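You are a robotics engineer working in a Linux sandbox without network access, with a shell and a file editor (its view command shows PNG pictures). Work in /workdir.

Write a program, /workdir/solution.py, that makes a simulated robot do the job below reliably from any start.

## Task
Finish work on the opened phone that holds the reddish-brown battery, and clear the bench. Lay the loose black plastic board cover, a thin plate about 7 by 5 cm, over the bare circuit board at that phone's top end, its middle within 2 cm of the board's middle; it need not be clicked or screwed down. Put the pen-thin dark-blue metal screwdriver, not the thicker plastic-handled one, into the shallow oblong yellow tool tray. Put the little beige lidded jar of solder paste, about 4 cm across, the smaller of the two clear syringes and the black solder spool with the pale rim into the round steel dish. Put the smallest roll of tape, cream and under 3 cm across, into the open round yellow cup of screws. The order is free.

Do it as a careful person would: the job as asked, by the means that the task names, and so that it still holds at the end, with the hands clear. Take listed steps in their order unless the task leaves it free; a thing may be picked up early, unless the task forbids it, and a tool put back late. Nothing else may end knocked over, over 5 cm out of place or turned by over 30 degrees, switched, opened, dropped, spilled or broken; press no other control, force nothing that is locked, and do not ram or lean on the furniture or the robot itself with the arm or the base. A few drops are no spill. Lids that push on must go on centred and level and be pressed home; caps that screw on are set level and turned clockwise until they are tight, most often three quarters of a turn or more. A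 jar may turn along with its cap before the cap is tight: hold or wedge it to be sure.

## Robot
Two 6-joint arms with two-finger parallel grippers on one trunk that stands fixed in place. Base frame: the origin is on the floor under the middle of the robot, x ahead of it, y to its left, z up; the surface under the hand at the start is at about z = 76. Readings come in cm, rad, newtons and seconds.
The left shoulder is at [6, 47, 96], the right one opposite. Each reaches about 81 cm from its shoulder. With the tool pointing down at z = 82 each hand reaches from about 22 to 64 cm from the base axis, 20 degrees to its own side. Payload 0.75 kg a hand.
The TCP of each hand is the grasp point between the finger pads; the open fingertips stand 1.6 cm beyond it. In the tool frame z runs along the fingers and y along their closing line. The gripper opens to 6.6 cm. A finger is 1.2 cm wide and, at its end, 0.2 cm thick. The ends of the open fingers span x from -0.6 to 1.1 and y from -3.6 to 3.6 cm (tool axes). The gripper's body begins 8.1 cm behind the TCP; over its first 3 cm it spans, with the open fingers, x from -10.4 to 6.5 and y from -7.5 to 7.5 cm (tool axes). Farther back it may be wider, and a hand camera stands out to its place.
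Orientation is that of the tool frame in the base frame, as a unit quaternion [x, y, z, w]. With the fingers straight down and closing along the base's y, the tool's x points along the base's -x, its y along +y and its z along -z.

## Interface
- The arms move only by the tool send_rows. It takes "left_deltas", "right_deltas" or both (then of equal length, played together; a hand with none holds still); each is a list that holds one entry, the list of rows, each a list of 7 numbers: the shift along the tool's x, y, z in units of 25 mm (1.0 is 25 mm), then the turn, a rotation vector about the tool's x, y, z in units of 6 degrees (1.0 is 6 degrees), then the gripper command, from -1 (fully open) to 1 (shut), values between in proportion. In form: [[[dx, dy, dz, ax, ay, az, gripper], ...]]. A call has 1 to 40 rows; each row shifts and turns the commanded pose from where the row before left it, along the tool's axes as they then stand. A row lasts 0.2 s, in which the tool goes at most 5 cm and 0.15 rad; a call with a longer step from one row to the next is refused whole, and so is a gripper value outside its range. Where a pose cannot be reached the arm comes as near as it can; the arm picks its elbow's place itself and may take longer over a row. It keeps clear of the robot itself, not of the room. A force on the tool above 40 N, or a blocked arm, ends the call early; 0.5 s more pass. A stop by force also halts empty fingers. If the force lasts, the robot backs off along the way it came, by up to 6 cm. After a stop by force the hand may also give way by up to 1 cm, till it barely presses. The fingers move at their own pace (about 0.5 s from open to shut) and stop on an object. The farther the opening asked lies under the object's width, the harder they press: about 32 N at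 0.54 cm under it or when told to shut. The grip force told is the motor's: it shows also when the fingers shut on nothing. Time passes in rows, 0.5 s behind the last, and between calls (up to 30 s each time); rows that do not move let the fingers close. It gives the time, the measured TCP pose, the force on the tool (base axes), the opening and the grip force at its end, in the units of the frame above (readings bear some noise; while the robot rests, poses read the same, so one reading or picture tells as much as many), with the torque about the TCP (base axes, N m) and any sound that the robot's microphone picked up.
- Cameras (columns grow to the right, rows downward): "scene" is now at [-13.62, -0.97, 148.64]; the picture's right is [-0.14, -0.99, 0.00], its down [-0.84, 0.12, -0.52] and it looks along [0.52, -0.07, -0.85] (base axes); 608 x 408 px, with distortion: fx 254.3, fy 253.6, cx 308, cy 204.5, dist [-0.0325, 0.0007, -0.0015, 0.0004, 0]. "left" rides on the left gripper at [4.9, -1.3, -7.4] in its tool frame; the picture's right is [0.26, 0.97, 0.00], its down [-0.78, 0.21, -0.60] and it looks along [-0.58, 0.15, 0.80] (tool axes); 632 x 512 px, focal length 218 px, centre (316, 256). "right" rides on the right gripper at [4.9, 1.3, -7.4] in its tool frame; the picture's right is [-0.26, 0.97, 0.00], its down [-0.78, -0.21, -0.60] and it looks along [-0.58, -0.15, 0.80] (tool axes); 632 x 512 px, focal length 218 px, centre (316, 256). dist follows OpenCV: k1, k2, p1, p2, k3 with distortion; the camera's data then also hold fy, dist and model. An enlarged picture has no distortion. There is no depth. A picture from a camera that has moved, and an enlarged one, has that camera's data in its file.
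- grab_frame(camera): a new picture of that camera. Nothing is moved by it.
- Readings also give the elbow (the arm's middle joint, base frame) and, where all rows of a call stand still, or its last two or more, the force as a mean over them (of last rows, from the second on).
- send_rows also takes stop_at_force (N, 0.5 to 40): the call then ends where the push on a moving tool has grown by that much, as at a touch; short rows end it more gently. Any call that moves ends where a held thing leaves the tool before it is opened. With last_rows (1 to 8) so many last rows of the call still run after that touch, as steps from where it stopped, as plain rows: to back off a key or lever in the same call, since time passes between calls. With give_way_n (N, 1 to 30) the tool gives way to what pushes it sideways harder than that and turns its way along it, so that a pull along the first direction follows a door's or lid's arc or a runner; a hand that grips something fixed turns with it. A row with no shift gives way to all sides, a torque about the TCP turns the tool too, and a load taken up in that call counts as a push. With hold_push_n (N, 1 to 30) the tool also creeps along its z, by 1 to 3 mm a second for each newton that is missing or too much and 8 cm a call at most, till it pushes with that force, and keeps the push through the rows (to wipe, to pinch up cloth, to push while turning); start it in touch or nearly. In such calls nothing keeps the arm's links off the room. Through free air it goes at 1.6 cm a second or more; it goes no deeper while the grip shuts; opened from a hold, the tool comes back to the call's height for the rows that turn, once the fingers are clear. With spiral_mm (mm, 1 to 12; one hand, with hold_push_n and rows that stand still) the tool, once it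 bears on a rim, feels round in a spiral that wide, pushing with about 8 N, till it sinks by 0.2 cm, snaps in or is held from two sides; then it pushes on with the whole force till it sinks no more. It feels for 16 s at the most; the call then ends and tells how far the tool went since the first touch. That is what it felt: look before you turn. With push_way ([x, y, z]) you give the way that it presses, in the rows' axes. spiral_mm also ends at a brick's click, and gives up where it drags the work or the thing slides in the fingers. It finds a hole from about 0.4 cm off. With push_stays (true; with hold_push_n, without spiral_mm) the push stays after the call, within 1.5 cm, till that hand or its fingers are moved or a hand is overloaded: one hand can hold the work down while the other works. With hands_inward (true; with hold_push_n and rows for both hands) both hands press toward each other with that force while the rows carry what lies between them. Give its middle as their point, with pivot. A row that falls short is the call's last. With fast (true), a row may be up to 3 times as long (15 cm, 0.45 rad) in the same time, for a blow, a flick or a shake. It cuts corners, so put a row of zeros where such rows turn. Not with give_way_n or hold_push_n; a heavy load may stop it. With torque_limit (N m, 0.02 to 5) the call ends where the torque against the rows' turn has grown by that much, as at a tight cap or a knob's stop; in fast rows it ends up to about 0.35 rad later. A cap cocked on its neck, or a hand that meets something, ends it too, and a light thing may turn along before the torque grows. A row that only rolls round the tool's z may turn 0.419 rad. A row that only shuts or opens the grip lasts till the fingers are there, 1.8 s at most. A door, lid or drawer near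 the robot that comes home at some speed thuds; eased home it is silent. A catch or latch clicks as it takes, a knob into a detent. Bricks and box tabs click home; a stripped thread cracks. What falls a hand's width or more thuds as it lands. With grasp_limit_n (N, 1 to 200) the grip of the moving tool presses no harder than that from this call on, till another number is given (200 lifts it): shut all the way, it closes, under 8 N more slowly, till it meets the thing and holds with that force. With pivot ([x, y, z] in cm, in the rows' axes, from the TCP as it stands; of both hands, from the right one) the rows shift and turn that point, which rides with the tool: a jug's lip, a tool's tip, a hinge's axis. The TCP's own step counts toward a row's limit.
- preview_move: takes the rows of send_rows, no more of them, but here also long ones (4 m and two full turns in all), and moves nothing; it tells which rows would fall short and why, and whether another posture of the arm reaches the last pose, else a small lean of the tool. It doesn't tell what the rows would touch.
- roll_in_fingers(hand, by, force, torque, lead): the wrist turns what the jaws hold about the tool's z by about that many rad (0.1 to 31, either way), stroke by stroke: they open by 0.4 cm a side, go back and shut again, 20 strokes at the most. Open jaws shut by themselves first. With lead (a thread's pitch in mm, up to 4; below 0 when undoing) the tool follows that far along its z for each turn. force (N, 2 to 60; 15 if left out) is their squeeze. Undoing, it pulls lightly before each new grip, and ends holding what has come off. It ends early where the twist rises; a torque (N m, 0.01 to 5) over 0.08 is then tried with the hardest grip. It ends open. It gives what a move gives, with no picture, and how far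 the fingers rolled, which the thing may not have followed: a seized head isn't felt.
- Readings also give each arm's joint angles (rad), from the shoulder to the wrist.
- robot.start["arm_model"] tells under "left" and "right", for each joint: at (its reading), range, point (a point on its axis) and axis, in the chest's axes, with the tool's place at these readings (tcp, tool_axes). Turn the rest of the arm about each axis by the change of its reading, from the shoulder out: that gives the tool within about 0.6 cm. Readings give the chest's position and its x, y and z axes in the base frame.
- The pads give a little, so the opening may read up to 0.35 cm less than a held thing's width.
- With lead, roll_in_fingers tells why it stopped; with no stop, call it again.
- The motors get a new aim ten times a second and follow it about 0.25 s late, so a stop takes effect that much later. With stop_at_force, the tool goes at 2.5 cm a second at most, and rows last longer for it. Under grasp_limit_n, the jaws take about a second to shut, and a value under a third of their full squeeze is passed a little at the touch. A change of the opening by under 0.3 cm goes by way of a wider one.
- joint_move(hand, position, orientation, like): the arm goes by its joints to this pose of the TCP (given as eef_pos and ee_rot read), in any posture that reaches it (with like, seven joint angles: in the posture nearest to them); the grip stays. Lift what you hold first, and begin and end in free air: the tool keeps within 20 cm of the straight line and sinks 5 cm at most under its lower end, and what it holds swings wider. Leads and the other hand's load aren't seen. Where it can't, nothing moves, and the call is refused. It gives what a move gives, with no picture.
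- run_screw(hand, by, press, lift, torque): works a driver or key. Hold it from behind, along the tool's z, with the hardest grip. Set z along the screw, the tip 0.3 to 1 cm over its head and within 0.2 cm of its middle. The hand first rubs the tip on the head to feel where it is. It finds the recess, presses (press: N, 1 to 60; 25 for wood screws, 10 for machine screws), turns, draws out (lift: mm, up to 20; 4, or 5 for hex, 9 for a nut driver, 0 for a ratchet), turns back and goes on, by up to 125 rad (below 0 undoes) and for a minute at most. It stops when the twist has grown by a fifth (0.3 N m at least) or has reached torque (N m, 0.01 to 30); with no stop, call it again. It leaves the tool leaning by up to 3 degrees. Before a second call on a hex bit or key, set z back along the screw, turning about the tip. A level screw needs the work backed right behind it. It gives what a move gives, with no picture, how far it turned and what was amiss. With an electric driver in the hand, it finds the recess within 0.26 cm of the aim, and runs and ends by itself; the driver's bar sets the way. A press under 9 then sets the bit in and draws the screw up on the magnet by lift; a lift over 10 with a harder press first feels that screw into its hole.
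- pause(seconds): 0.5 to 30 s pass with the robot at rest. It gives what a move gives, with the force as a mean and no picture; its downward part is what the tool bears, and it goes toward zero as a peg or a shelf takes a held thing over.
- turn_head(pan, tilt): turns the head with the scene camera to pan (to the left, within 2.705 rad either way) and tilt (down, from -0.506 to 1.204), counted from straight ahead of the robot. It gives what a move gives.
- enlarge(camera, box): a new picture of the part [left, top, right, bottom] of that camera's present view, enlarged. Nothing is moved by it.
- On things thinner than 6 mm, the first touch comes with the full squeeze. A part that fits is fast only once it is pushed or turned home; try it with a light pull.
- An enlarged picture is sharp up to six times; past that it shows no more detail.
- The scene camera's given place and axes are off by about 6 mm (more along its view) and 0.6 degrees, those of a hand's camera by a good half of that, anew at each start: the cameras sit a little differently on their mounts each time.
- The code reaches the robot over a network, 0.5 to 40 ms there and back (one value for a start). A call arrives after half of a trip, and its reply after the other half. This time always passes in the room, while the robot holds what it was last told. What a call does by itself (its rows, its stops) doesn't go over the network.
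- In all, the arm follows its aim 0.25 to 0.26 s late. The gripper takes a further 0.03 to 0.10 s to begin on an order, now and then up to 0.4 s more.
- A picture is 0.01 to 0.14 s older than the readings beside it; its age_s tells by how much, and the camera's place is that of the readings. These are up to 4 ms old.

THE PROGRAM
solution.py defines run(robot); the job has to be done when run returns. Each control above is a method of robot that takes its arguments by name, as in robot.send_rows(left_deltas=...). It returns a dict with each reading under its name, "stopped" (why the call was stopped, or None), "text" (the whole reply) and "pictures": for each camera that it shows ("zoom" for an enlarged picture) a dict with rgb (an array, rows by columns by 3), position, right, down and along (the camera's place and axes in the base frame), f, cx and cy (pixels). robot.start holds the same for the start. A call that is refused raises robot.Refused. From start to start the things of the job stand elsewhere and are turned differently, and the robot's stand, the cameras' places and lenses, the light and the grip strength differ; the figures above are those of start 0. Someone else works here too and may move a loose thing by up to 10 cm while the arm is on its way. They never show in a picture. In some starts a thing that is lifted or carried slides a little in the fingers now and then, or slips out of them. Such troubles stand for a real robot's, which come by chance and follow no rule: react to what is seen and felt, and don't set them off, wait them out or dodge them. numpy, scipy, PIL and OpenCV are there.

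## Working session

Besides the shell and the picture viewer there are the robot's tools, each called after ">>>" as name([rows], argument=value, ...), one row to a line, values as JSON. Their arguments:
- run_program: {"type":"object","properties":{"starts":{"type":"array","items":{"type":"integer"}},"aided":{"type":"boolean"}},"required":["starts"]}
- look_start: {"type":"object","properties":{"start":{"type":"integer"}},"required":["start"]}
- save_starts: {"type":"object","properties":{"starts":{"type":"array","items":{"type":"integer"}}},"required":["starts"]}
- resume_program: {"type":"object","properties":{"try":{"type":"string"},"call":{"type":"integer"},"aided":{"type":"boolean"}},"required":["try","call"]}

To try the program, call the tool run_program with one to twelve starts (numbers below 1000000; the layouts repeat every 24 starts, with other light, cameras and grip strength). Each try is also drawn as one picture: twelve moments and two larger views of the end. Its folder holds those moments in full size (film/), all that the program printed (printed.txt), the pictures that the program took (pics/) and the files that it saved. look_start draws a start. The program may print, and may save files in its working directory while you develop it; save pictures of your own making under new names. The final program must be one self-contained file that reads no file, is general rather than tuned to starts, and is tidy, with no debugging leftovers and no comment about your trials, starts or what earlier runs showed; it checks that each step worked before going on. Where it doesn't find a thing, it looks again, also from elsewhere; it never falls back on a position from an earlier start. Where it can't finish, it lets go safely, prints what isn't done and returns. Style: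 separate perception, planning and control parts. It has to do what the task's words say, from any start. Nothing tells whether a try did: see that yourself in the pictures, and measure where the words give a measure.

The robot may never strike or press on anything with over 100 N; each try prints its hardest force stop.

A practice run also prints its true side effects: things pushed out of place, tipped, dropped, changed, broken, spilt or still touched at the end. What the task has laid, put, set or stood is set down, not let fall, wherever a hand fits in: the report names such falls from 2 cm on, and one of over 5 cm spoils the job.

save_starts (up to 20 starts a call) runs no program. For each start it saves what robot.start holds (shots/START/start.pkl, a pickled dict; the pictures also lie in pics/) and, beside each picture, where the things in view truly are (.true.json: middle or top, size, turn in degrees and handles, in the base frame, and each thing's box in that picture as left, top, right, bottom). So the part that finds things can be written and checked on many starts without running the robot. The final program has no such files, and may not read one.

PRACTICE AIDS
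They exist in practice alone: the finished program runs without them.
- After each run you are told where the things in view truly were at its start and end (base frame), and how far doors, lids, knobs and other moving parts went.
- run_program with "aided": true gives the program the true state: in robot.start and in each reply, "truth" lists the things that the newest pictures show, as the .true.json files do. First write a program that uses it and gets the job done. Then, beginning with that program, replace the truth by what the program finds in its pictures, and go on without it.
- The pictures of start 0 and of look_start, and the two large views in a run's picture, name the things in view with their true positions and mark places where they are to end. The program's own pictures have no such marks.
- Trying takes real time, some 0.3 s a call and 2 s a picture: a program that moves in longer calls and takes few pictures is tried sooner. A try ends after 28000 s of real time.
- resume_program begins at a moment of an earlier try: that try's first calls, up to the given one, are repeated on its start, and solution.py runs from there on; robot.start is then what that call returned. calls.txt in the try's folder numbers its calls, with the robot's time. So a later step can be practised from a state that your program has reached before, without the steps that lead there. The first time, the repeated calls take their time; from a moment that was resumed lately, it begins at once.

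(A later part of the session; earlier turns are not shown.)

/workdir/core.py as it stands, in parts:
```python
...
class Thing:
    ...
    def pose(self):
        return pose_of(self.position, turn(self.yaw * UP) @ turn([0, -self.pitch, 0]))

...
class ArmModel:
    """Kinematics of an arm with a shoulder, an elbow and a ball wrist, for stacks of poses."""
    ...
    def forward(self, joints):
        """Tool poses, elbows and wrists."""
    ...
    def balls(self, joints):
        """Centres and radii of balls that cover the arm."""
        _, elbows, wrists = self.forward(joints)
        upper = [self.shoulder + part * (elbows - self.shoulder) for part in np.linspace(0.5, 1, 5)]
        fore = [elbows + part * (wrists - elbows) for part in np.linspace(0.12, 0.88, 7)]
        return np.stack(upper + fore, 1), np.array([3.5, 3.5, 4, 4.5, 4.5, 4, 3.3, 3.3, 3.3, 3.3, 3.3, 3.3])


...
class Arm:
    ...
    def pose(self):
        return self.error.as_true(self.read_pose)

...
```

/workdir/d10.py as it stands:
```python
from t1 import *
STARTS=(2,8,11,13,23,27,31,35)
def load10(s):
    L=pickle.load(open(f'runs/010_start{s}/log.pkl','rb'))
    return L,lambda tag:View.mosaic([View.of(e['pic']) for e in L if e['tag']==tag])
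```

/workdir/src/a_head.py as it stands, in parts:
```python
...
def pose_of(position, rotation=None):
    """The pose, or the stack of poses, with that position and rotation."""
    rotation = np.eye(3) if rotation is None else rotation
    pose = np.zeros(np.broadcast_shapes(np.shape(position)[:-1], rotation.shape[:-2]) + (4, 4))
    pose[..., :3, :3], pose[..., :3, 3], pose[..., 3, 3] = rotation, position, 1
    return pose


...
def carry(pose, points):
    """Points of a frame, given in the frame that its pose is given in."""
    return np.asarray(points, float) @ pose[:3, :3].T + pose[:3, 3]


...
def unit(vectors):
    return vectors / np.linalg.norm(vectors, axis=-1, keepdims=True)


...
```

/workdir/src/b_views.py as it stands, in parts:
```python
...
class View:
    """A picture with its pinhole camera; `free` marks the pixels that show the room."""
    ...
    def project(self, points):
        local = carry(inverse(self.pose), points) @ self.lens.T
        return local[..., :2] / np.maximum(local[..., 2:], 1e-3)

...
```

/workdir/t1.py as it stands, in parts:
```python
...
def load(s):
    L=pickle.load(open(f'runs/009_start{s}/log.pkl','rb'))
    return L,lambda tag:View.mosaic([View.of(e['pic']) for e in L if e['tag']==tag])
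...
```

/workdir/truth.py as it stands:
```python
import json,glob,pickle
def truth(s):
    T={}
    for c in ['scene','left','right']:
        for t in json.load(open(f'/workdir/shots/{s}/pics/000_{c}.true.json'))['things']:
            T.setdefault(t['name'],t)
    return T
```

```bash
    high = room[room[:, 2] > BENCH_Z + 24][::3]
    hanging = np.concatenate([high + drop * UP for drop in range(-4, 5)])
    standing = np.concatenate([floor, clutter, room[room[:, 2] <= BENCH_Z + 24]])
    return Space((0, -62, BENCH_Z), (76, 62, BENCH_Z + 64), 1.0, standing, hanging)


def near_space(centre, level, points):
    """The fine space round a place, of all that stands above its level."""
    return Space((*(centre[:2] - 9), level), (*(centre[:2] + 9), level + 7), 0.15,
                 points[points[:, 2] > level + 0.3])


E
cat > src/h_plan.py <<'E'
# ======================================================================================
# Planning: grasps, resting places and ways
# ======================================================================================

@dataclass(frozen=True)
class Grip:
    """How a kind of thing is held: across its y, at a spot that the tips reach past by `depth`."""
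    width: float
    spot: tuple
    depth: float
    force: float
    tilts: tuple = (0, 10, 20, 27, 33, 39)

    @property
    def opening(self):
        return min(self.width + 1.5, WIDEST_GAP)

    @property
    def release(self):
        return self.width + 0.7


GRIPS = {
    COVER: Grip(5.0, (0, 0, 0.1), 0.2, 12, tilts=(0, 10)),
    SCREWDRIVER: Grip(0.9, (1.5, 0, 0), 0.33, 15, tilts=(0, 10, 20, 30)),
    SYRINGE: Grip(0.95, (0.2, 0, 0), 0.33, 12, tilts=(0, 10, 20, 30)),
    TAPE: Grip(2.66, (0, 0, 0.75), 0.45, 10),
    SPOOL: Grip(4.05, (0, 0, 2.1), 0.8, 15),
    JAR: Grip(3.4, (0, 0, 2.3), 0.9, 15),
}
BOARD_MIDDLE = np.array([5.1, 0.0, 0.9])   # in the phone's frame, as high as its battery
HOVER = 5.0                                # how far over a thing the hand stops to look
CARRY_GAP = 1.3                            # how far over all below a thing is carried


def strain(spare, least, ample):
    """The cost of having so little to spare: none from `ample` on, 1 at `least`, endless below."""
    return np.where(spare < least, np.inf, np.clip((ample - spare) / (ample - least), 0, 1) ** 2)


def grasps(kind):
    """Tool poses in the thing's frame, each with its cost."""
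    grip = GRIPS[kind]
    for tilt in sorted({sign * tilt for tilt in grip.tilts for sign in (1, -1)}):
        for flip in (0, np.pi) if kind.period else (0,):
            rotation = turn(flip * UP) @ turn([0, np.radians(tilt), 0]) @ DOWN
            pads = rotation @ [PAD_MIDDLE, 0, FINGER_TIP - grip.depth]
            yield pose_of(grip.spot - pads, rotation), (tilt / (1.5 * max(grip.tilts))) ** 2


def like_poses(kind, poses):
    """The poses, turned in all ways that leave the thing as it is, with a cost and a source each."""
    if kind.radius:
        angles = np.radians([-20, -10, 0, 10, 20])
        spins, costs = turns([1, 0, 0], angles), 2.5 * angles ** 2
    else:
        angles = np.arange(0, 2 * np.pi, kind.period or np.radians(12))
        spins, costs = turns(UP, angles), 0 * angles
    spun = (poses[:, None] @ pose_of(np.zeros(3), spins)).reshape(-1, 4, 4)
    return spun, np.tile(costs, len(poses)), np.repeat(np.arange(len(poses)), len(angles))


def skin(kind):
    """Points on the thing's skin, in its frame."""
    points = kind.outline[:, 0]
    if kind is SCREWDRIVER:
        points = np.concatenate([points, pieces_of([(-5.4, 0, 0), (-2.5, 0, 0)])[:, 0]])
    if kind.radius:
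        return np.concatenate([points[::2], points[1::2, [0, 2, 1]]])
    return np.concatenate([points, points * [1, 1, 0]])


def walls(vessel):
    """Points close together on the rim and the wall of a vessel."""
    lines = vessel.kind.outline
    if vessel.kind in FLOORS:
        rim = vessel.kind.bounds[1]
        lines = np.concatenate([circle(rim[0] - 0.1 - 0.45 * (1 - part), part * rim[2])
                                for part in np.linspace(0.25, 1, 4)] + [circle(rim[0], rim[2])])
    return carry(vessel.pose, np.linspace(lines[:, 0], lines[:, 1], 5).reshape(-1, 3))


@dataclass(frozen=True)
class Choice:
    """A pose of the tool, the thing's pose that goes with it, and what they cost."""
    tool: np.ndarray
    thing: np.ndarray
    joints: np.ndarray
    cost: float


class Planner:
    """Chooses hands, grasps, resting places and ways for the bench as a survey shows it."""

    def __init__(self, survey, room):
        self.survey = survey
        self.vessels = survey.vessels()
        self.tray = survey.find(TRAY)
        self.space = room_space(room, self.obstacles())

    def obstacles(self, *taken_away):
        rims = [walls(vessel) for vessel in self.vessels + [self.tray] if vessel is not None]
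        return np.concatenate([self.survey.points_without([*self.vessels, *taken_away])] + rims)

    def posture_cost(self, arm, joints):
        """The cost of the arm's and the hand's nearness to the room, and of joints near a stop."""
        centres, radii = arm.model.balls(joints)
        hand = carry_all(arm.model.forward(joints)[0], HAND_BALLS[:, :3])
        return (2 * strain((self.space.distance(centres) - radii).min(1), 0.8, 4.0)
                + 2 * strain((self.space.distance(hand) - HAND_BALLS[:, 3]).min(1), 0.6, 3.0)
                + strain(arm.model.play(joints), 0.1, 0.45))

    def reach_cost(self, arm, tools):
        """The cost of having the tool at each of the poses, and the joint angles for it."""
        joints, spare = arm.model.inverse(tools)
        read_joints, read_spare = arm.model.inverse(arm.error.as_read(tools))
        return (self.posture_cost(arm, joints) + 2 * strain(np.minimum(spare, read_spare), 0.7, 5.0)
                + strain(arm.model.play(read_joints), 0.1, 0.2) + 0.01 * joints[:, 5] ** 2), joints

    def best_of(self, arm, things, grasp, costs, count=6):
        """The cheapest few of the thing's poses for the arm, with the hovering over them."""
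        order = np.argsort(costs)[:1500]
        order = order[np.isfinite(costs[order])]
        if not len(order):
            return []
        tools = things[order] @ grasp
        low, joints = self.reach_cost(arm, tools)
        totals = costs[order] + 0.7 * low + 0.3 * self.reach_cost(arm, shifted(tools, HOVER * UP))[0]
        _, firsts = np.unique(np.rint(joints[np.argsort(totals), 5] / 0.5), return_index=True)
        return [Choice(tools[i], things[order[i]], joints[i], totals[i])
                for i in np.argsort(totals)[np.sort(firsts)[:count]] if np.isfinite(totals[i])]

    @staticmethod
    def finger_cost(tools, gap, space, lowest):
        points = carry_all(tools, finger_points(gap))
        return (2 * strain(space.distance(points).min(1), 0.12, 0.6)
                + 0.3 * strain(points[..., 2].min(1) - lowest, -0.1, 0.1))

    def resting_places(self, kind, target, contents):
        """Poses in which the thing may be let go at its target, their costs and the space there."""
        if target.kind is PHONE:
            pose = target.pose @ pose_of(BOARD_MIDDLE, turn(np.pi / 2 * UP))
            poses, costs, _ = like_poses(kind, pose[None])
            return poses, costs, near_space(pose[:3, 3], pose[2, 3] + 0.4, self.obstacles()), pose[2, 3]
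        if target.kind in FLOORS:
            level, others = target.level + FLOORS[target.kind], self.survey.points_without(self.vessels + [target])
        else:
            inside = target.outside(self.survey.points) < -1.0
            level = np.percentile(self.survey.points[inside, 2], 75) if inside.any() else target.level + 0.8
            others = self.survey.points_without(self.vessels + [target])
        filling = [carry(thing.pose, np.linspace(0.3, 1, 8)[:, None, None] * [1, 1, 0] * skin(thing.kind)
                         + skin(thing.kind) * UP).reshape(-1, 3) for thing in contents]
        space = near_space(target.position, level - 0.2, np.concatenate([others, walls(target), *filling]))
        step, spin = (0.15, 0.04) if target.kind is TRAY else (0.3, 0.2)
        spots = Grid(target.position, [target.kind.reach] * 2, step).all_points(level + kind.radius)
        spots = spots[target.outside(spots) < -0.8 * min(kind.reach, 4.0 if target.kind is TRAY else 2.5)]
        yaws = np.arange(0, kind.period or 0.1, spin)
        poses = pose_of(spots[:, None], turns(UP, yaws)).reshape(-1, 4, 4)
        costs = 2 * strain(space.distance(carry_all(poses, skin(kind))).min(1), 0.1, 0.55)
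        poses, costs = poses[np.isfinite(costs)], costs[np.isfinite(costs)]
        if target.kind is DISH and len(contents) < 2:
            floor = Grid(target.position, (3, 3), 0.3).all_points(level + 0.5).reshape(-1, 3)
            floor = floor[target.outside(floor) < -1.5]
            free = space.distance(floor)
            left = [np.minimum(free, Thing(kind, pose[:3, 3], np.arctan2(pose[1, 0], pose[0, 0])).outside(floor)).max()
                    for pose in poses]
            costs = costs + 3 * strain(np.array(left), 0.0, 3.4 if not contents else 2.6) ** 0.75
        if target.kind is CUP:
            drops = np.array([0, 0.4, 0.8, 1.2, 1.5])
            poses = np.concatenate([shifted(poses, drop * UP) for drop in drops])
            costs = np.concatenate([costs + drop ** 2 for drop in drops])
        best = np.argsort(costs)[:1200 if kind.period else 300]
        poses, spin_costs, sources = like_poses(kind, poses[best])
        return poses, costs[best][sources] + spin_costs, space, level

    def puts(self, arm, kind, grasp, places):
        poses, costs, space, level = places
        lowest = level - 1.0 if kind is COVER else level
        costs = costs + self.finger_cost(poses @ grasp, GRIPS[kind].release, space, lowest)
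        return [self.best_of(one, poses, grasp, costs) for one in arm]

    def transfer(self, arms, thing, target, contents):
        """The arm, and the choices for picking the thing up and for putting it down."""
        kind, options = thing.kind, []
        places = self.resting_places(kind, target, contents)
        starts, start_costs, _ = like_poses(kind, thing.pose[None])
        obstacles = self.obstacles(thing)
        space = near_space(thing.position, thing.level, obstacles)
        lowest = thing.level - 1.0 if kind is COVER else thing.level
        for grasp, grasp_cost in grasps(kind):
            costs = start_costs + self.finger_cost(starts @ grasp, GRIPS[kind].opening, space, lowest)
            picks = [self.best_of(arm, starts, grasp, costs + grasp_cost) for arm in arms]
            if any(picks):
                for arm, own_picks, own_puts in zip(arms, picks, self.puts(arms, kind, grasp, places)):
                    options += [(pick.cost + put.cost + 0.15 * pose_gap(pick.tool, put.tool)[1] ** 2, arm, pick, put)
                                for pick in own_picks for put in own_puts]
        for cost, arm, pick, put in sorted(options, key=lambda option: option[0])[:40]:
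            hold = inverse(pick.tool) @ pick.thing
            if self.carry_way(arm, pick.tool, put.tool, kind, hold, obstacles) is not None:
                self.info = cost
                return arm, pick, put
        raise Trouble(f"no hand can bring the {kind.name} to the {target.kind.name}")

    def carry_way(self, arm, start, end, kind, hold, obstacles):
        """Tool poses that lift a held thing just over all on its way, and bring it above `end`."""
        load = np.concatenate([carry(hold, skin(kind)), finger_points(GRIPS[kind].width)[::10]])
        way = line_of(start, end)
        swept = carry_all(way, load)
        plan = Grid(BENCH_MIDDLE, np.add(BENCH_HALF, 8), 0.5)
        below = np.zeros(plan.shape, np.uint8)
        cells = np.clip(np.rint(plan.cells(swept.reshape(-1, 3))).astype(int), 0, np.array(plan.shape[::-1]) - 1)
        below[cells[:, 1], cells[:, 0]] = 1
        below = cv2.dilate(below, cv2.getStructuringElement(cv2.MORPH_ELLIPSE, (7, 7)))
        tops = np.sort(obstacles[plan.sample(below, obstacles) > 0, 2])
        height = max(tops[-8:-7].max(initial=BENCH_Z) + CARRY_GAP, swept[[0, -1], :, 2].min(1).max() + 2.0)
        for extra in (0, 1.5, 3, 6):
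            raised = shifted(way, np.outer(height + extra - swept[..., 2].min(1), UP))
            poses = np.concatenate([line_of(start, raised[0]), raised[1:]])
            costs, joints = self.reach_cost(arm, poses)
            if np.all(np.isfinite(costs[2:])) and np.abs(np.diff(joints, axis=0)).max() < 0.5:
                return poses
        return None

    def free_way(self, arm, start, end):
        """Tool poses that bring an empty hand from start to end, by the joints and clear of the room."""
        ways = []
        for rise in (4, 9, 15):
            corners = [start, shifted(start, rise * UP * (start[2, 3] < BENCH_Z + 20)),
                       shifted(end, rise * UP * (end[2, 3] < BENCH_Z + 20)), end]
            joints = arm.model.inverse(np.array(corners))[0]
            joints = np.concatenate([np.linspace(here, there, int(np.abs(there - here).max() / 0.03) + 2)
                                     for here, there in zip(joints[:-1], joints[1:])])
            poses = arm.model.forward(joints)[0]
            fingers = self.space.distance(carry_all(poses, finger_points(WIDEST_GAP)[::5])).min(1)
            away = np.minimum(*(np.linalg.norm(poses[:, :3, 3] - pose[:3, 3], axis=1) for pose in (start, end))) > 3
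            costs = self.posture_cost(arm, joints) + strain(fingers, 1.0, 5.0)
            ways.append((costs[away].max(initial=0) + 0.01 * rise, rise, poses))
        cost, _, poses = min(ways)
        if not np.isfinite(cost):
            raise Trouble(f"the {arm.name} hand has no clear way")
        return poses


E
cat > src/i_control.py <<'E'
# ======================================================================================
# Control
# ======================================================================================

@dataclass(frozen=True, eq=False)
class HandError:
    """How a hand's true pose differs from its reading: by a shift and by a turn on the spot."""
    shift: np.ndarray
    rotation: np.ndarray

    @classmethod
    def of(cls, read, true):
        return cls(true[:3, 3] - read[:3, 3], true[:3, :3] @ read[:3, :3].T)

    def as_true(self, poses):
        return pose_of(poses[..., :3, 3] + self.shift, self.rotation @ poses[..., :3, :3])

    def as_read(self, poses):
        return pose_of(poses[..., :3, 3] - self.shift, self.rotation.T @ poses[..., :3, :3])


class Stopped(Trouble):
    """A move ended early."""


class Arm:
    """Moves one arm to true poses, in spite of the friction in its joints.

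    A joint comes to rest short of its command, by a lag that depends on the way it last turned.
    The lags are learnt as the arm moves, and added to the commands.
    """

    def __init__(self, robot, name):
        start = robot.start
        self.robot, self.name, self.reply = robot, name, start
        chest = pose_of(start["chest position"], np.transpose(start["chest axes"]))
        self.model = ArmModel(start["arm_model"][name], chest)
        self.error = HandError(np.zeros(3), np.eye(3))
        self.lags = np.array([[-0.003, -0.026, -0.009, -0.004, -0.004, -0.004],
                              [0.003, 0.011, 0.009, 0.004, 0.004, 0.004]])
        self.grip, self.force = -1.0, 200
        self.command = None

    def reading(self, name):
        return self.reply[f"{self.name}_{name}"]

    @property
    def read_pose(self):
        return pose_of(self.reading("eef_pos"), Rotation.from_quat(self.reading("ee_rot")).as_matrix())

    @property
    def pose(self):
        return self.error.as_true(self.read_pose)

    @property
    def gap(self):
        return self.reading("finger_gap")

    def take_up_command(self):
        """Gives the arm a known command, a little above where it stands."""
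        goal = shifted(self.read_pose, 0.5 * UP)
        self.reply = self.robot.joint_move(
            hand=self.name, position=goal[:3, 3].tolist(), like=list(self.reading("joint angles")),
            orientation=Rotation.from_matrix(goal[:3, :3]).as_quat().tolist())
        self.command = goal

    def send(self, commands, **options):
        """Runs one row for each commanded pose."""
        for part in np.array_split(np.array(commands), (len(commands) - 1) // 40 + 1):
            rows = []
            for pose in part:
                step = inverse(self.command) @ pose
                rows.append([*(step[:3, 3] / 2.5), *np.degrees(turn_vector(step[:3, :3])) / 6, self.grip])
                self.command = pose
            self.reply = self.robot.send_rows(**{f"{self.name}_deltas": [np.array(rows).tolist()]},
                                              grasp_limit_n=self.force, **options)
            if self.reply["stopped"]:
                self.command = None
                raise Stopped(f"the {self.name} arm stopped: {self.reply['stopped']}")

    def follow(self, way, pace, learn=True):
        """Goes through true poses at up to `pace` cm a row, starting and ending softly."""
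        if self.command is None:
            self.take_up_command()
        way = self.error.as_read(np.asarray(way))
        start = self.model.inverse(self.read_pose)[0]
        aims, spare = self.model.inverse(paced(way, pace))
        if spare.min() < 0.05 or self.model.play(aims).min() < 0:
            raise Trouble(f"the {self.name} hand's way is out of reach")
        held = start
        command = self.model.inverse(self.command)[0]
        ways, commands = np.full(6, -1), []
        for aim in aims:
            turning = np.abs(aim - held) > np.array([1, 1, 1, 2, 2, 4]) * 0.0008
            ways = np.where(turning, aim > held, ways)
            held = np.where(turning, aim, held)
            command = np.where(turning, aim + self.lags[ways, range(6)], command)
            commands.append(command)
        poses = [self.command, *self.model.forward(np.array(commands))[0]]
        self.send(np.concatenate([line_of(here, there, 3.5)[1:] for here, there in zip(poses[:-1], poses[1:])]))
        if learn:
            turned = np.flatnonzero(ways >= 0)
            lags = command - self.model.inverse(self.read_pose)[0]
            self.lags[ways[turned], turned] = np.clip(lags[turned], -0.07, 0.07)

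    def move(self, goal, pace=1.0, learn=True):
        self.follow(line_of(self.pose, goal, 0.5), pace, learn)

    def is_at(self, goal, within):
        distance, angle = pose_gap(self.pose, goal)
        return distance < within and angle < 0.1 * within

    def settle(self, goal, within=0.1):
        """Goes on till the readings show the hand at the goal; for free air only."""
        for _ in range(4):
            if self.is_at(goal, within):
                break
            self.move(goal)

    def set_gap(self, gap, force=200):
        if self.command is None:
            self.take_up_command()
        self.grip, self.force = float(np.clip(1 - 2 * gap / WIDEST_GAP, -1, 1)), force
        self.send([self.command] * 3)


def paced(way, pace):
    """Poses along a way, one for each row, at up to `pace` cm (or 0.04 rad for each) a row."""
    gaps = [pose_gap(here, there) for here, there in zip(way[:-1], way[1:])]
    marks = np.cumsum([0] + [max(distance, angle / 0.04, 1e-6) for distance, angle in gaps])
    poses, done = [], 0.0
    while done < marks[-1]:
        done += min(pace, 0.5 + done, 0.15 + 0.5 * (marks[-1] - done))
        index = min(np.searchsorted(marks, done), len(way) - 1)
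        part = min((done - marks[index - 1]) / (marks[index] - marks[index - 1]), 1)
        poses.append(between(way[index - 1], way[index], part))
    return np.array(poses)


class HandCamera:
    """Looks through a hand's camera, and so learns the hand's true pose."""

    def __init__(self, robot, arm):
        self.robot, self.arm = robot, arm
        view = View.of(robot.start["pictures"][arm.name])
        self.given_mount = inverse(arm.read_pose) @ view.pose
        self.mount, self.strength = calibrate_hand_camera(view, arm.read_pose, arm.gap)
        self.first = view, arm.gap

    def take(self):
        return View.of(self.robot.grab_frame(camera=self.arm.name)["pictures"][self.arm.name])

    def place(self, view, gap, survey, sure):
        """The view at its true pose, or None; the arm's error is set by it."""
        read = view.pose @ inverse(self.given_mount)
        view = without_fingers(view.at(self.arm.error.as_true(read) @ self.mount), self.mount, gap)
        placed = register(view, survey, True) if sure else None
        placed = placed or register(view, survey, False)
        if placed is not None:
            self.arm.error = HandError.of(read, placed.pose @ inverse(self.mount))
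        return placed

    def look(self, survey, sure=False):
        view = self.place(self.take(), self.arm.gap, survey, sure)
        if view is None:
            raise Trouble(f"the {self.arm.name} hand's view does not match the bench")
        return Glance(view, survey)


class Head:
    """Takes enlarged pictures from several pans, whose parallax gives depth."""

    def __init__(self, robot):
        self.robot, self.error = robot, None

    def view(self, pan, tilt, area=None, columns=2):
        """A sharp view of the points of an area, or of all that the camera shows."""
        self.robot.turn_head(pan=pan, tilt=tilt)
        whole = View.of(self.robot.grab_frame(camera="scene")["pictures"]["scene"])
        low, high = np.zeros(2), np.array(whole.free.shape[::-1], float)
        if area is not None:
            pixels = whole.project(area)
            low, high = np.maximum(pixels.min(0), low), np.minimum(pixels.max(0), high)
        size = (high - low) / (columns, 2)
        boxes = [np.r_[np.maximum(low + size * cell - 3, 0), np.minimum(low + size * cell + size + 3, whole.free.shape[::-1])]
                 for cell in np.ndindex(columns, 2)]
        return View.mosaic([
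            View.of(self.robot.enlarge(camera="scene", box=np.rint(box).astype(int).tolist())["pictures"]["zoom"])
            for box in boxes])

    def bench_pair(self):
        area = [[x, y, BENCH_Z] for x in (22, 65) for y in (-30, 30)]
        return [self.view(pan, 0.93, area) for pan in (0.55, -0.55)]

    def first_look(self):
        """The points of the room and a survey of the bench; the camera is calibrated by both."""
        views = [self.view(pan, 0.62) for pan in (0.75, 0.0, -0.75)]
        pairs = [self.bench_pair(), views[:2], views[1:]]
        self.error = calibrate_head(pairs)
        bench, *room = [[view.nudged(self.error) for view in pair] for pair in pairs]
        points = np.concatenate([room_points(*pair) for pair in room])
        return without_strays(points, 1.0, 40), Survey(*bench)

    def survey(self):
        return Survey(*[view.nudged(self.error) for view in self.bench_pair()])


E
cat > src/j_job.py <<'E'
# ======================================================================================
# The job
# ======================================================================================

# The syringe may lean on the spool, and the screwdriver may lie against the tape.
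STEPS = ((COVER, PHONE), (SCREWDRIVER, TRAY), (TAPE, CUP), (SYRINGE, DISH), (SPOOL, DISH), (JAR, DISH))


def park_pose(arm):
    side = np.sign(arm.model.shoulder[1])
    return pose_of((3, 26 * side, 104), turn(-1.7 * side * UP) @ DOWN)


class Job:
    def __init__(self, robot):
        self.head = Head(robot)
        self.arms = [Arm(robot, name) for name in HANDS]
        self.cameras = {arm: HandCamera(robot, arm) for arm in self.arms}
        self.placed = {}

    def begin(self):
        for arm in self.arms:
            joints = arm.model.inverse(np.array([arm.pose, park_pose(arm)]))[0]
            arm.follow(arm.model.forward(np.linspace(*joints, 30))[0], 3.0)
        self.room, self.survey = self.head.first_look()
        for camera in self.cameras.values():
            camera.place(*camera.first, self.survey, False)

    def aim(self, arm, goal, within):
        """Brings the hand to the goal by its camera; gives the last glance."""
        for _ in range(3):
            arm.settle(goal, 0.7 * within)
            glance = self.cameras[arm].look(self.survey, True)
            if arm.is_at(goal, within):
                break
        return glance

    def transfer(self, kind, target_kind):
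        thing, target = self.survey.find(kind), self.survey.find(target_kind)
        planner, grip = Planner(self.survey, self.room), GRIPS[kind]
        contents = [other for other in self.placed.values() if target.outside(other.position) < 0]
        arm, pick, put = planner.transfer(self.arms, thing, target, contents)
        camera = self.cameras[arm]
        try:
            arm.set_gap(grip.opening)
            arm.follow(planner.free_way(arm, arm.pose, shifted(pick.tool, HOVER * UP)), 3.0)
            seen = camera.look(self.survey).confirm(thing)
            if seen is None:
                raise Trouble(f"the {kind.name} is no longer where it was")
            moved = seen.pose @ inverse(thing.pose)
            goal = moved @ pick.tool
            self.aim(arm, shifted(goal, 1.5 * UP), 0.2)
            arm.move(goal, 0.5, learn=False)
            if kind is not COVER:
                arm.settle(goal, 0.12)
            arm.set_gap(0, grip.force)
            if abs(arm.gap - grip.width) > 0.6:
                raise Trouble(f"the fingers missed the {kind.name}")
            hold = inverse(arm.pose) @ moved @ pick.thing
            hold[1, 3] = 0
            goal = put.thing @ inverse(hold)
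            way = planner.carry_way(arm, arm.pose, goal, kind, hold, planner.obstacles(thing))
            arm.follow(way, 1.5)
            glance = camera.look(self.survey)
            glance.confirm(target)
            self.aim(arm, pose_of([*goal[:2, 3], way[-1][2, 3]], goal[:3, :3]), 0.2)
            arm.move(shifted(goal, 0.6 * UP), 0.7)
            arm.settle(shifted(goal, 0.6 * UP), 0.1)
            camera.look(self.survey, True)
            arm.move(goal, 0.4, learn=False)
            arm.set_gap(grip.release)
            self.placed[kind] = Thing(kind, put.thing[:3, 3], np.arctan2(put.thing[1, 0], put.thing[0, 0]))
        finally:
            arm.move(shifted(arm.pose, HOVER * UP), 1.0)
            camera.look(self.survey, True)
            arm.follow(planner.free_way(arm, arm.pose, park_pose(arm)), 3.0)

    def work(self):
        self.begin()
        for kind, target in STEPS:
            try:
                self.transfer(kind, target)
            except Trouble as trouble:
                print(trouble)
            self.survey = self.head.survey()


def run(robot):
    Job(robot).work()
E
cat > t16.py <<'E'
from d10 import *
from truth import truth
class Rb: pass
def setup(s):
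    try: return pickle.load(open(f'v/set{s}.pkl','rb'))
    except FileNotFoundError: pass
    L,V=load10(s); pairs=[(V(a+'0'),V(a+'1')) for a in ('bench','room1','room0','room2')]
    e=calibrate_head(pairs); b,*room=[[v.nudged(e) for v in p] for p in pairs]
    P=without_strays(np.concatenate([room_points(*p) for p in room]),1.0,40)
    out=([(v.rgb,v.lens,v.pose,v.free) for v in b],P); pickle.dump(out,open(f'v/set{s}.pkl','wb')); return out
def describe(T):
    z=T[:3,2]; return '%s tilt %d toward %d, x-heading %d'%(T[:3,3].round(1),np.degrees(np.arccos(-z[2])),np.degrees(np.arctan2(z[1],z[0])),np.degrees(np.arctan2(T[1,0],T[0,0])))
if __name__=='__main__':
  for s in map(int,sys.argv[1:]):
    b,P=setup(s); sv=Survey(*[View(*v) for v in b]); rb=Rb(); rb.start=pickle.load(open(f'runs/010_start{s}/start.pkl','rb'))
    arms=[Arm(rb,h) for h in HANDS]
    for a in arms:
        q=np.array(a.reading('joint angles'))[a.model.real]; q2,sp=a.model.inverse(a.read_pose); assert np.abs(q-q2).max()<0.005,(q,q2); assert pose_gap(a.model.forward(q2)[0],a.read_pose)[0]<0.02
    t=time.time(); pl=Planner(sv,P); print('start',s,time.time()-t); placed=[]
    for k,d in STEPS:
        th,tg=sv.find(k),sv.find(d); t=time.time()
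        try: arm,pick,put=pl.transfer(arms,th,tg,[o for o in placed if tg.outside(o.position)<0])
        except Trouble as e: print(e); continue
        placed.append(Thing(k,put.thing[:3,3],np.arctan2(put.thing[1,0],put.thing[0,0])))
        print(k.name,arm.name,'cost %.2f (%.2f %.2f) %.1fs'%(pl.info,pick.cost,put.cost,time.time()-t)); print('    pick',describe(pick.tool),'| put',describe(put.tool),(put.thing[:3,3]-tg.position).round(1))
        try: pl.free_way(arm,park_pose(arm),shifted(pick.tool,5*UP)); pl.free_way(arm,shifted(put.tool,5*UP),park_pose(arm))
        except Trouble as e: print(e)
E
python3 t16.py 2 8 27
```

```text
start 2 1.5952520370483398
board cover left cost 0.42 (0.00 0.37) 1.3s
    pick [30.   3.6 77.4] tilt 0 toward 0, x-heading 90 | put [42.8  7.5 78.4] tilt 0 toward 0, x-heading 55 [ 4.2 -2.9  0.9]
screwdriver right cost 3.34 (2.92 0.42) 3.6s
    pick [41.2 -0.1 77.5] tilt 19 toward -21, x-heading -21 | put [42.4 -9.1 78.4] tilt 19 toward -36, x-heading -36 [0.  0.  1.4]
small tape roll left cost 7.32 (3.51 3.64) 1.3s
    pick [36.2  0.5 77.9] tilt 33 toward -35, x-heading 144 | put [40.9 23.5 79.4] tilt 32 toward 24, x-heading -156 [0.  0.  1.5]
the left hand has no clear way
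small syringe right cost 1.24 (0.91 0.26) 5.2s
    pick [50.2 -0.1 78.7] tilt 26 toward 51, x-heading -177 | put [29.2 -7.2 77.9] tilt 0 toward 0, x-heading -145 [ 0.9 -1.8  0.7]
solder spool right cost 2.65 (1.26 1.23) 2.2s
    pick [54.9  0.3 78.9] tilt 33 toward 48, x-heading -131 | put [27.9 -4.3 79.1] tilt 33 toward 108, x-heading -71 [0.  1.5 0.2]
no hand can bring the solder paste jar to the steel dish
start 8 1.3036565780639648
board cover right cost 4.29 (1.21 2.12) 1.1s
    pick [29.9 -1.2 77.5] tilt 10 toward -89, x-heading 90 | put [43.   2.8 78.4] tilt 10 toward 55, x-heading -124 [ 4.2 -2.9  0.9]
screwdriver right cost 1.87 (1.49 0.36) 3.8s
    pick [41.4 -5.4 77.7] tilt 10 toward 64, x-heading -22 | put [ 42.6 -14.3  78.5] tilt 0 toward 0, x-heading -36 [0.  0.  1.2]
small tape roll left cost 7.40 (2.34 4.95) 3.8s
    pick [35.6 -4.4 77.6] tilt 26 toward -23, x-heading -23 | put [40.4 18.3 79.1] tilt 26 toward 23, x-heading 23 [0.  0.  1.5]
small syringe right cost 0.46 (0.15 0.28) 4.9s
    pick [50.  -5.  78.8] tilt 21 toward 30, x-heading -178 | put [28.2 -9.1 77.9] tilt 0 toward 0, x-heading -168 [-0.6  1.8  0.7]
solder spool right cost 1.33 (0.52 0.70) 2.3s
    pick [54.8 -4.7 78.9] tilt 26 toward 24, x-heading -156 | put [ 30.  -11.9  79.1] tilt 26 toward -24, x-heading 156 [ 1.8 -0.9  0.2]
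solder paste jar right cost 1.70 (0.47 1.00) 1.8s
    pick [27.   6.6 78.8] tilt 20 toward 144, x-heading 144 | put [ 26.6 -12.2  78.9] tilt 20 toward -144, x-heading -144 [-2.1 -1.5  0.2]
start 27 1.6192808151245117
board cover right cost 2.17 (1.11 0.11) 1.1s
    pick [29.9 -6.1 77.5] tilt 10 toward -89, x-heading 90 | put [42.8 -2.2 78.4] tilt 10 toward 54, x-heading -125 [ 4.2 -2.9  0.9]
screwdriver right cost 1.43 (1.06 0.36) 4.3s
    pick [ 41.2 -10.1  77.7] tilt 10 toward -22, x-heading -22 | put [ 42.4 -19.1  78.3] tilt 10 toward -36, x-heading -36 [0.  0.  1.1]
small tape roll right cost 8.00 (2.74 4.83) 4.8s
    pick [36.  -9.4 77.8] tilt 39 toward -35, x-heading 144 | put [40.8 13.4 79.6] tilt 39 toward 60, x-heading -119 [0.  0.  1.8]
small syringe right cost 0.43 (0.11 0.26) 4.2s
    pick [49.9 -9.9 78.8] tilt 21 toward 30, x-heading -176 | put [ 28.4 -16.9  77.9] tilt 0 toward 0, x-heading -145 [ 0.9 -1.8  0.7]
solder spool right cost 1.33 (0.43 0.79) 1.7s
    pick [54.9 -9.5 78.9] tilt 20 toward 60, x-heading -120 | put [ 27.1 -13.8  79.1] tilt 20 toward 108, x-heading -72 [0.  1.5 0.2]
no hand can bring the solder paste jar to the steel dish
```

```bash
cd /workdir && cat > t17.py <<'E'
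from t16 import *
ims=[]
def over(v,reply,model,scale):
    im=cv2.resize((255*(v.rgb/255.)**.55).astype(np.uint8),None,fx=scale,fy=scale,interpolation=cv2.INTER_CUBIC)
    for h in HANDS:
        m=ArmModel(model[h],pose_of([0,0,96.])); q=np.array(reply[h+'_joint angles'])[m.real][None]
        C,R=m.balls(q); T=m.forward(q)[0][0]
        C=np.r_[C[0],carry(T,HAND_BALLS[:,:3])]; R=np.r_[R,HAND_BALLS[:,3]]
        for c,r in zip(C,R):
            d=unit(c-v.position); 
            if d@v.pose[:3,2]<0.4: continue
            a=unit(np.cross(d,UP)); b=np.cross(d,a); t=np.linspace(0,6.3,30)[:,None]
            u=v.project(c+r*(a*np.cos(t)+b*np.sin(t))); cv2.polylines(im,[np.rint((u+.5)*scale).astype(np.int32)],True,(0,255,0),1,cv2.LINE_AA)
    return im
r=pickle.load(open('shots/0/start.pkl','rb')); a=over(View.of(r['pictures']['scene']),r,r['arm_model'],2.5)[:700,600:]
L,V=load10(27); e=[e for e in L if e['tag']=='room00'][0]; r0=pickle.load(open('runs/010_start27/start.pkl','rb'))
b=over(V('room00'),e['r'],r0['arm_model'],1.0)[:700,:560]
cv2.imwrite('v/a.png',np.hstack([a,b])[...,::-1])
E
python3 t17.py
```

```text
(no output)
```

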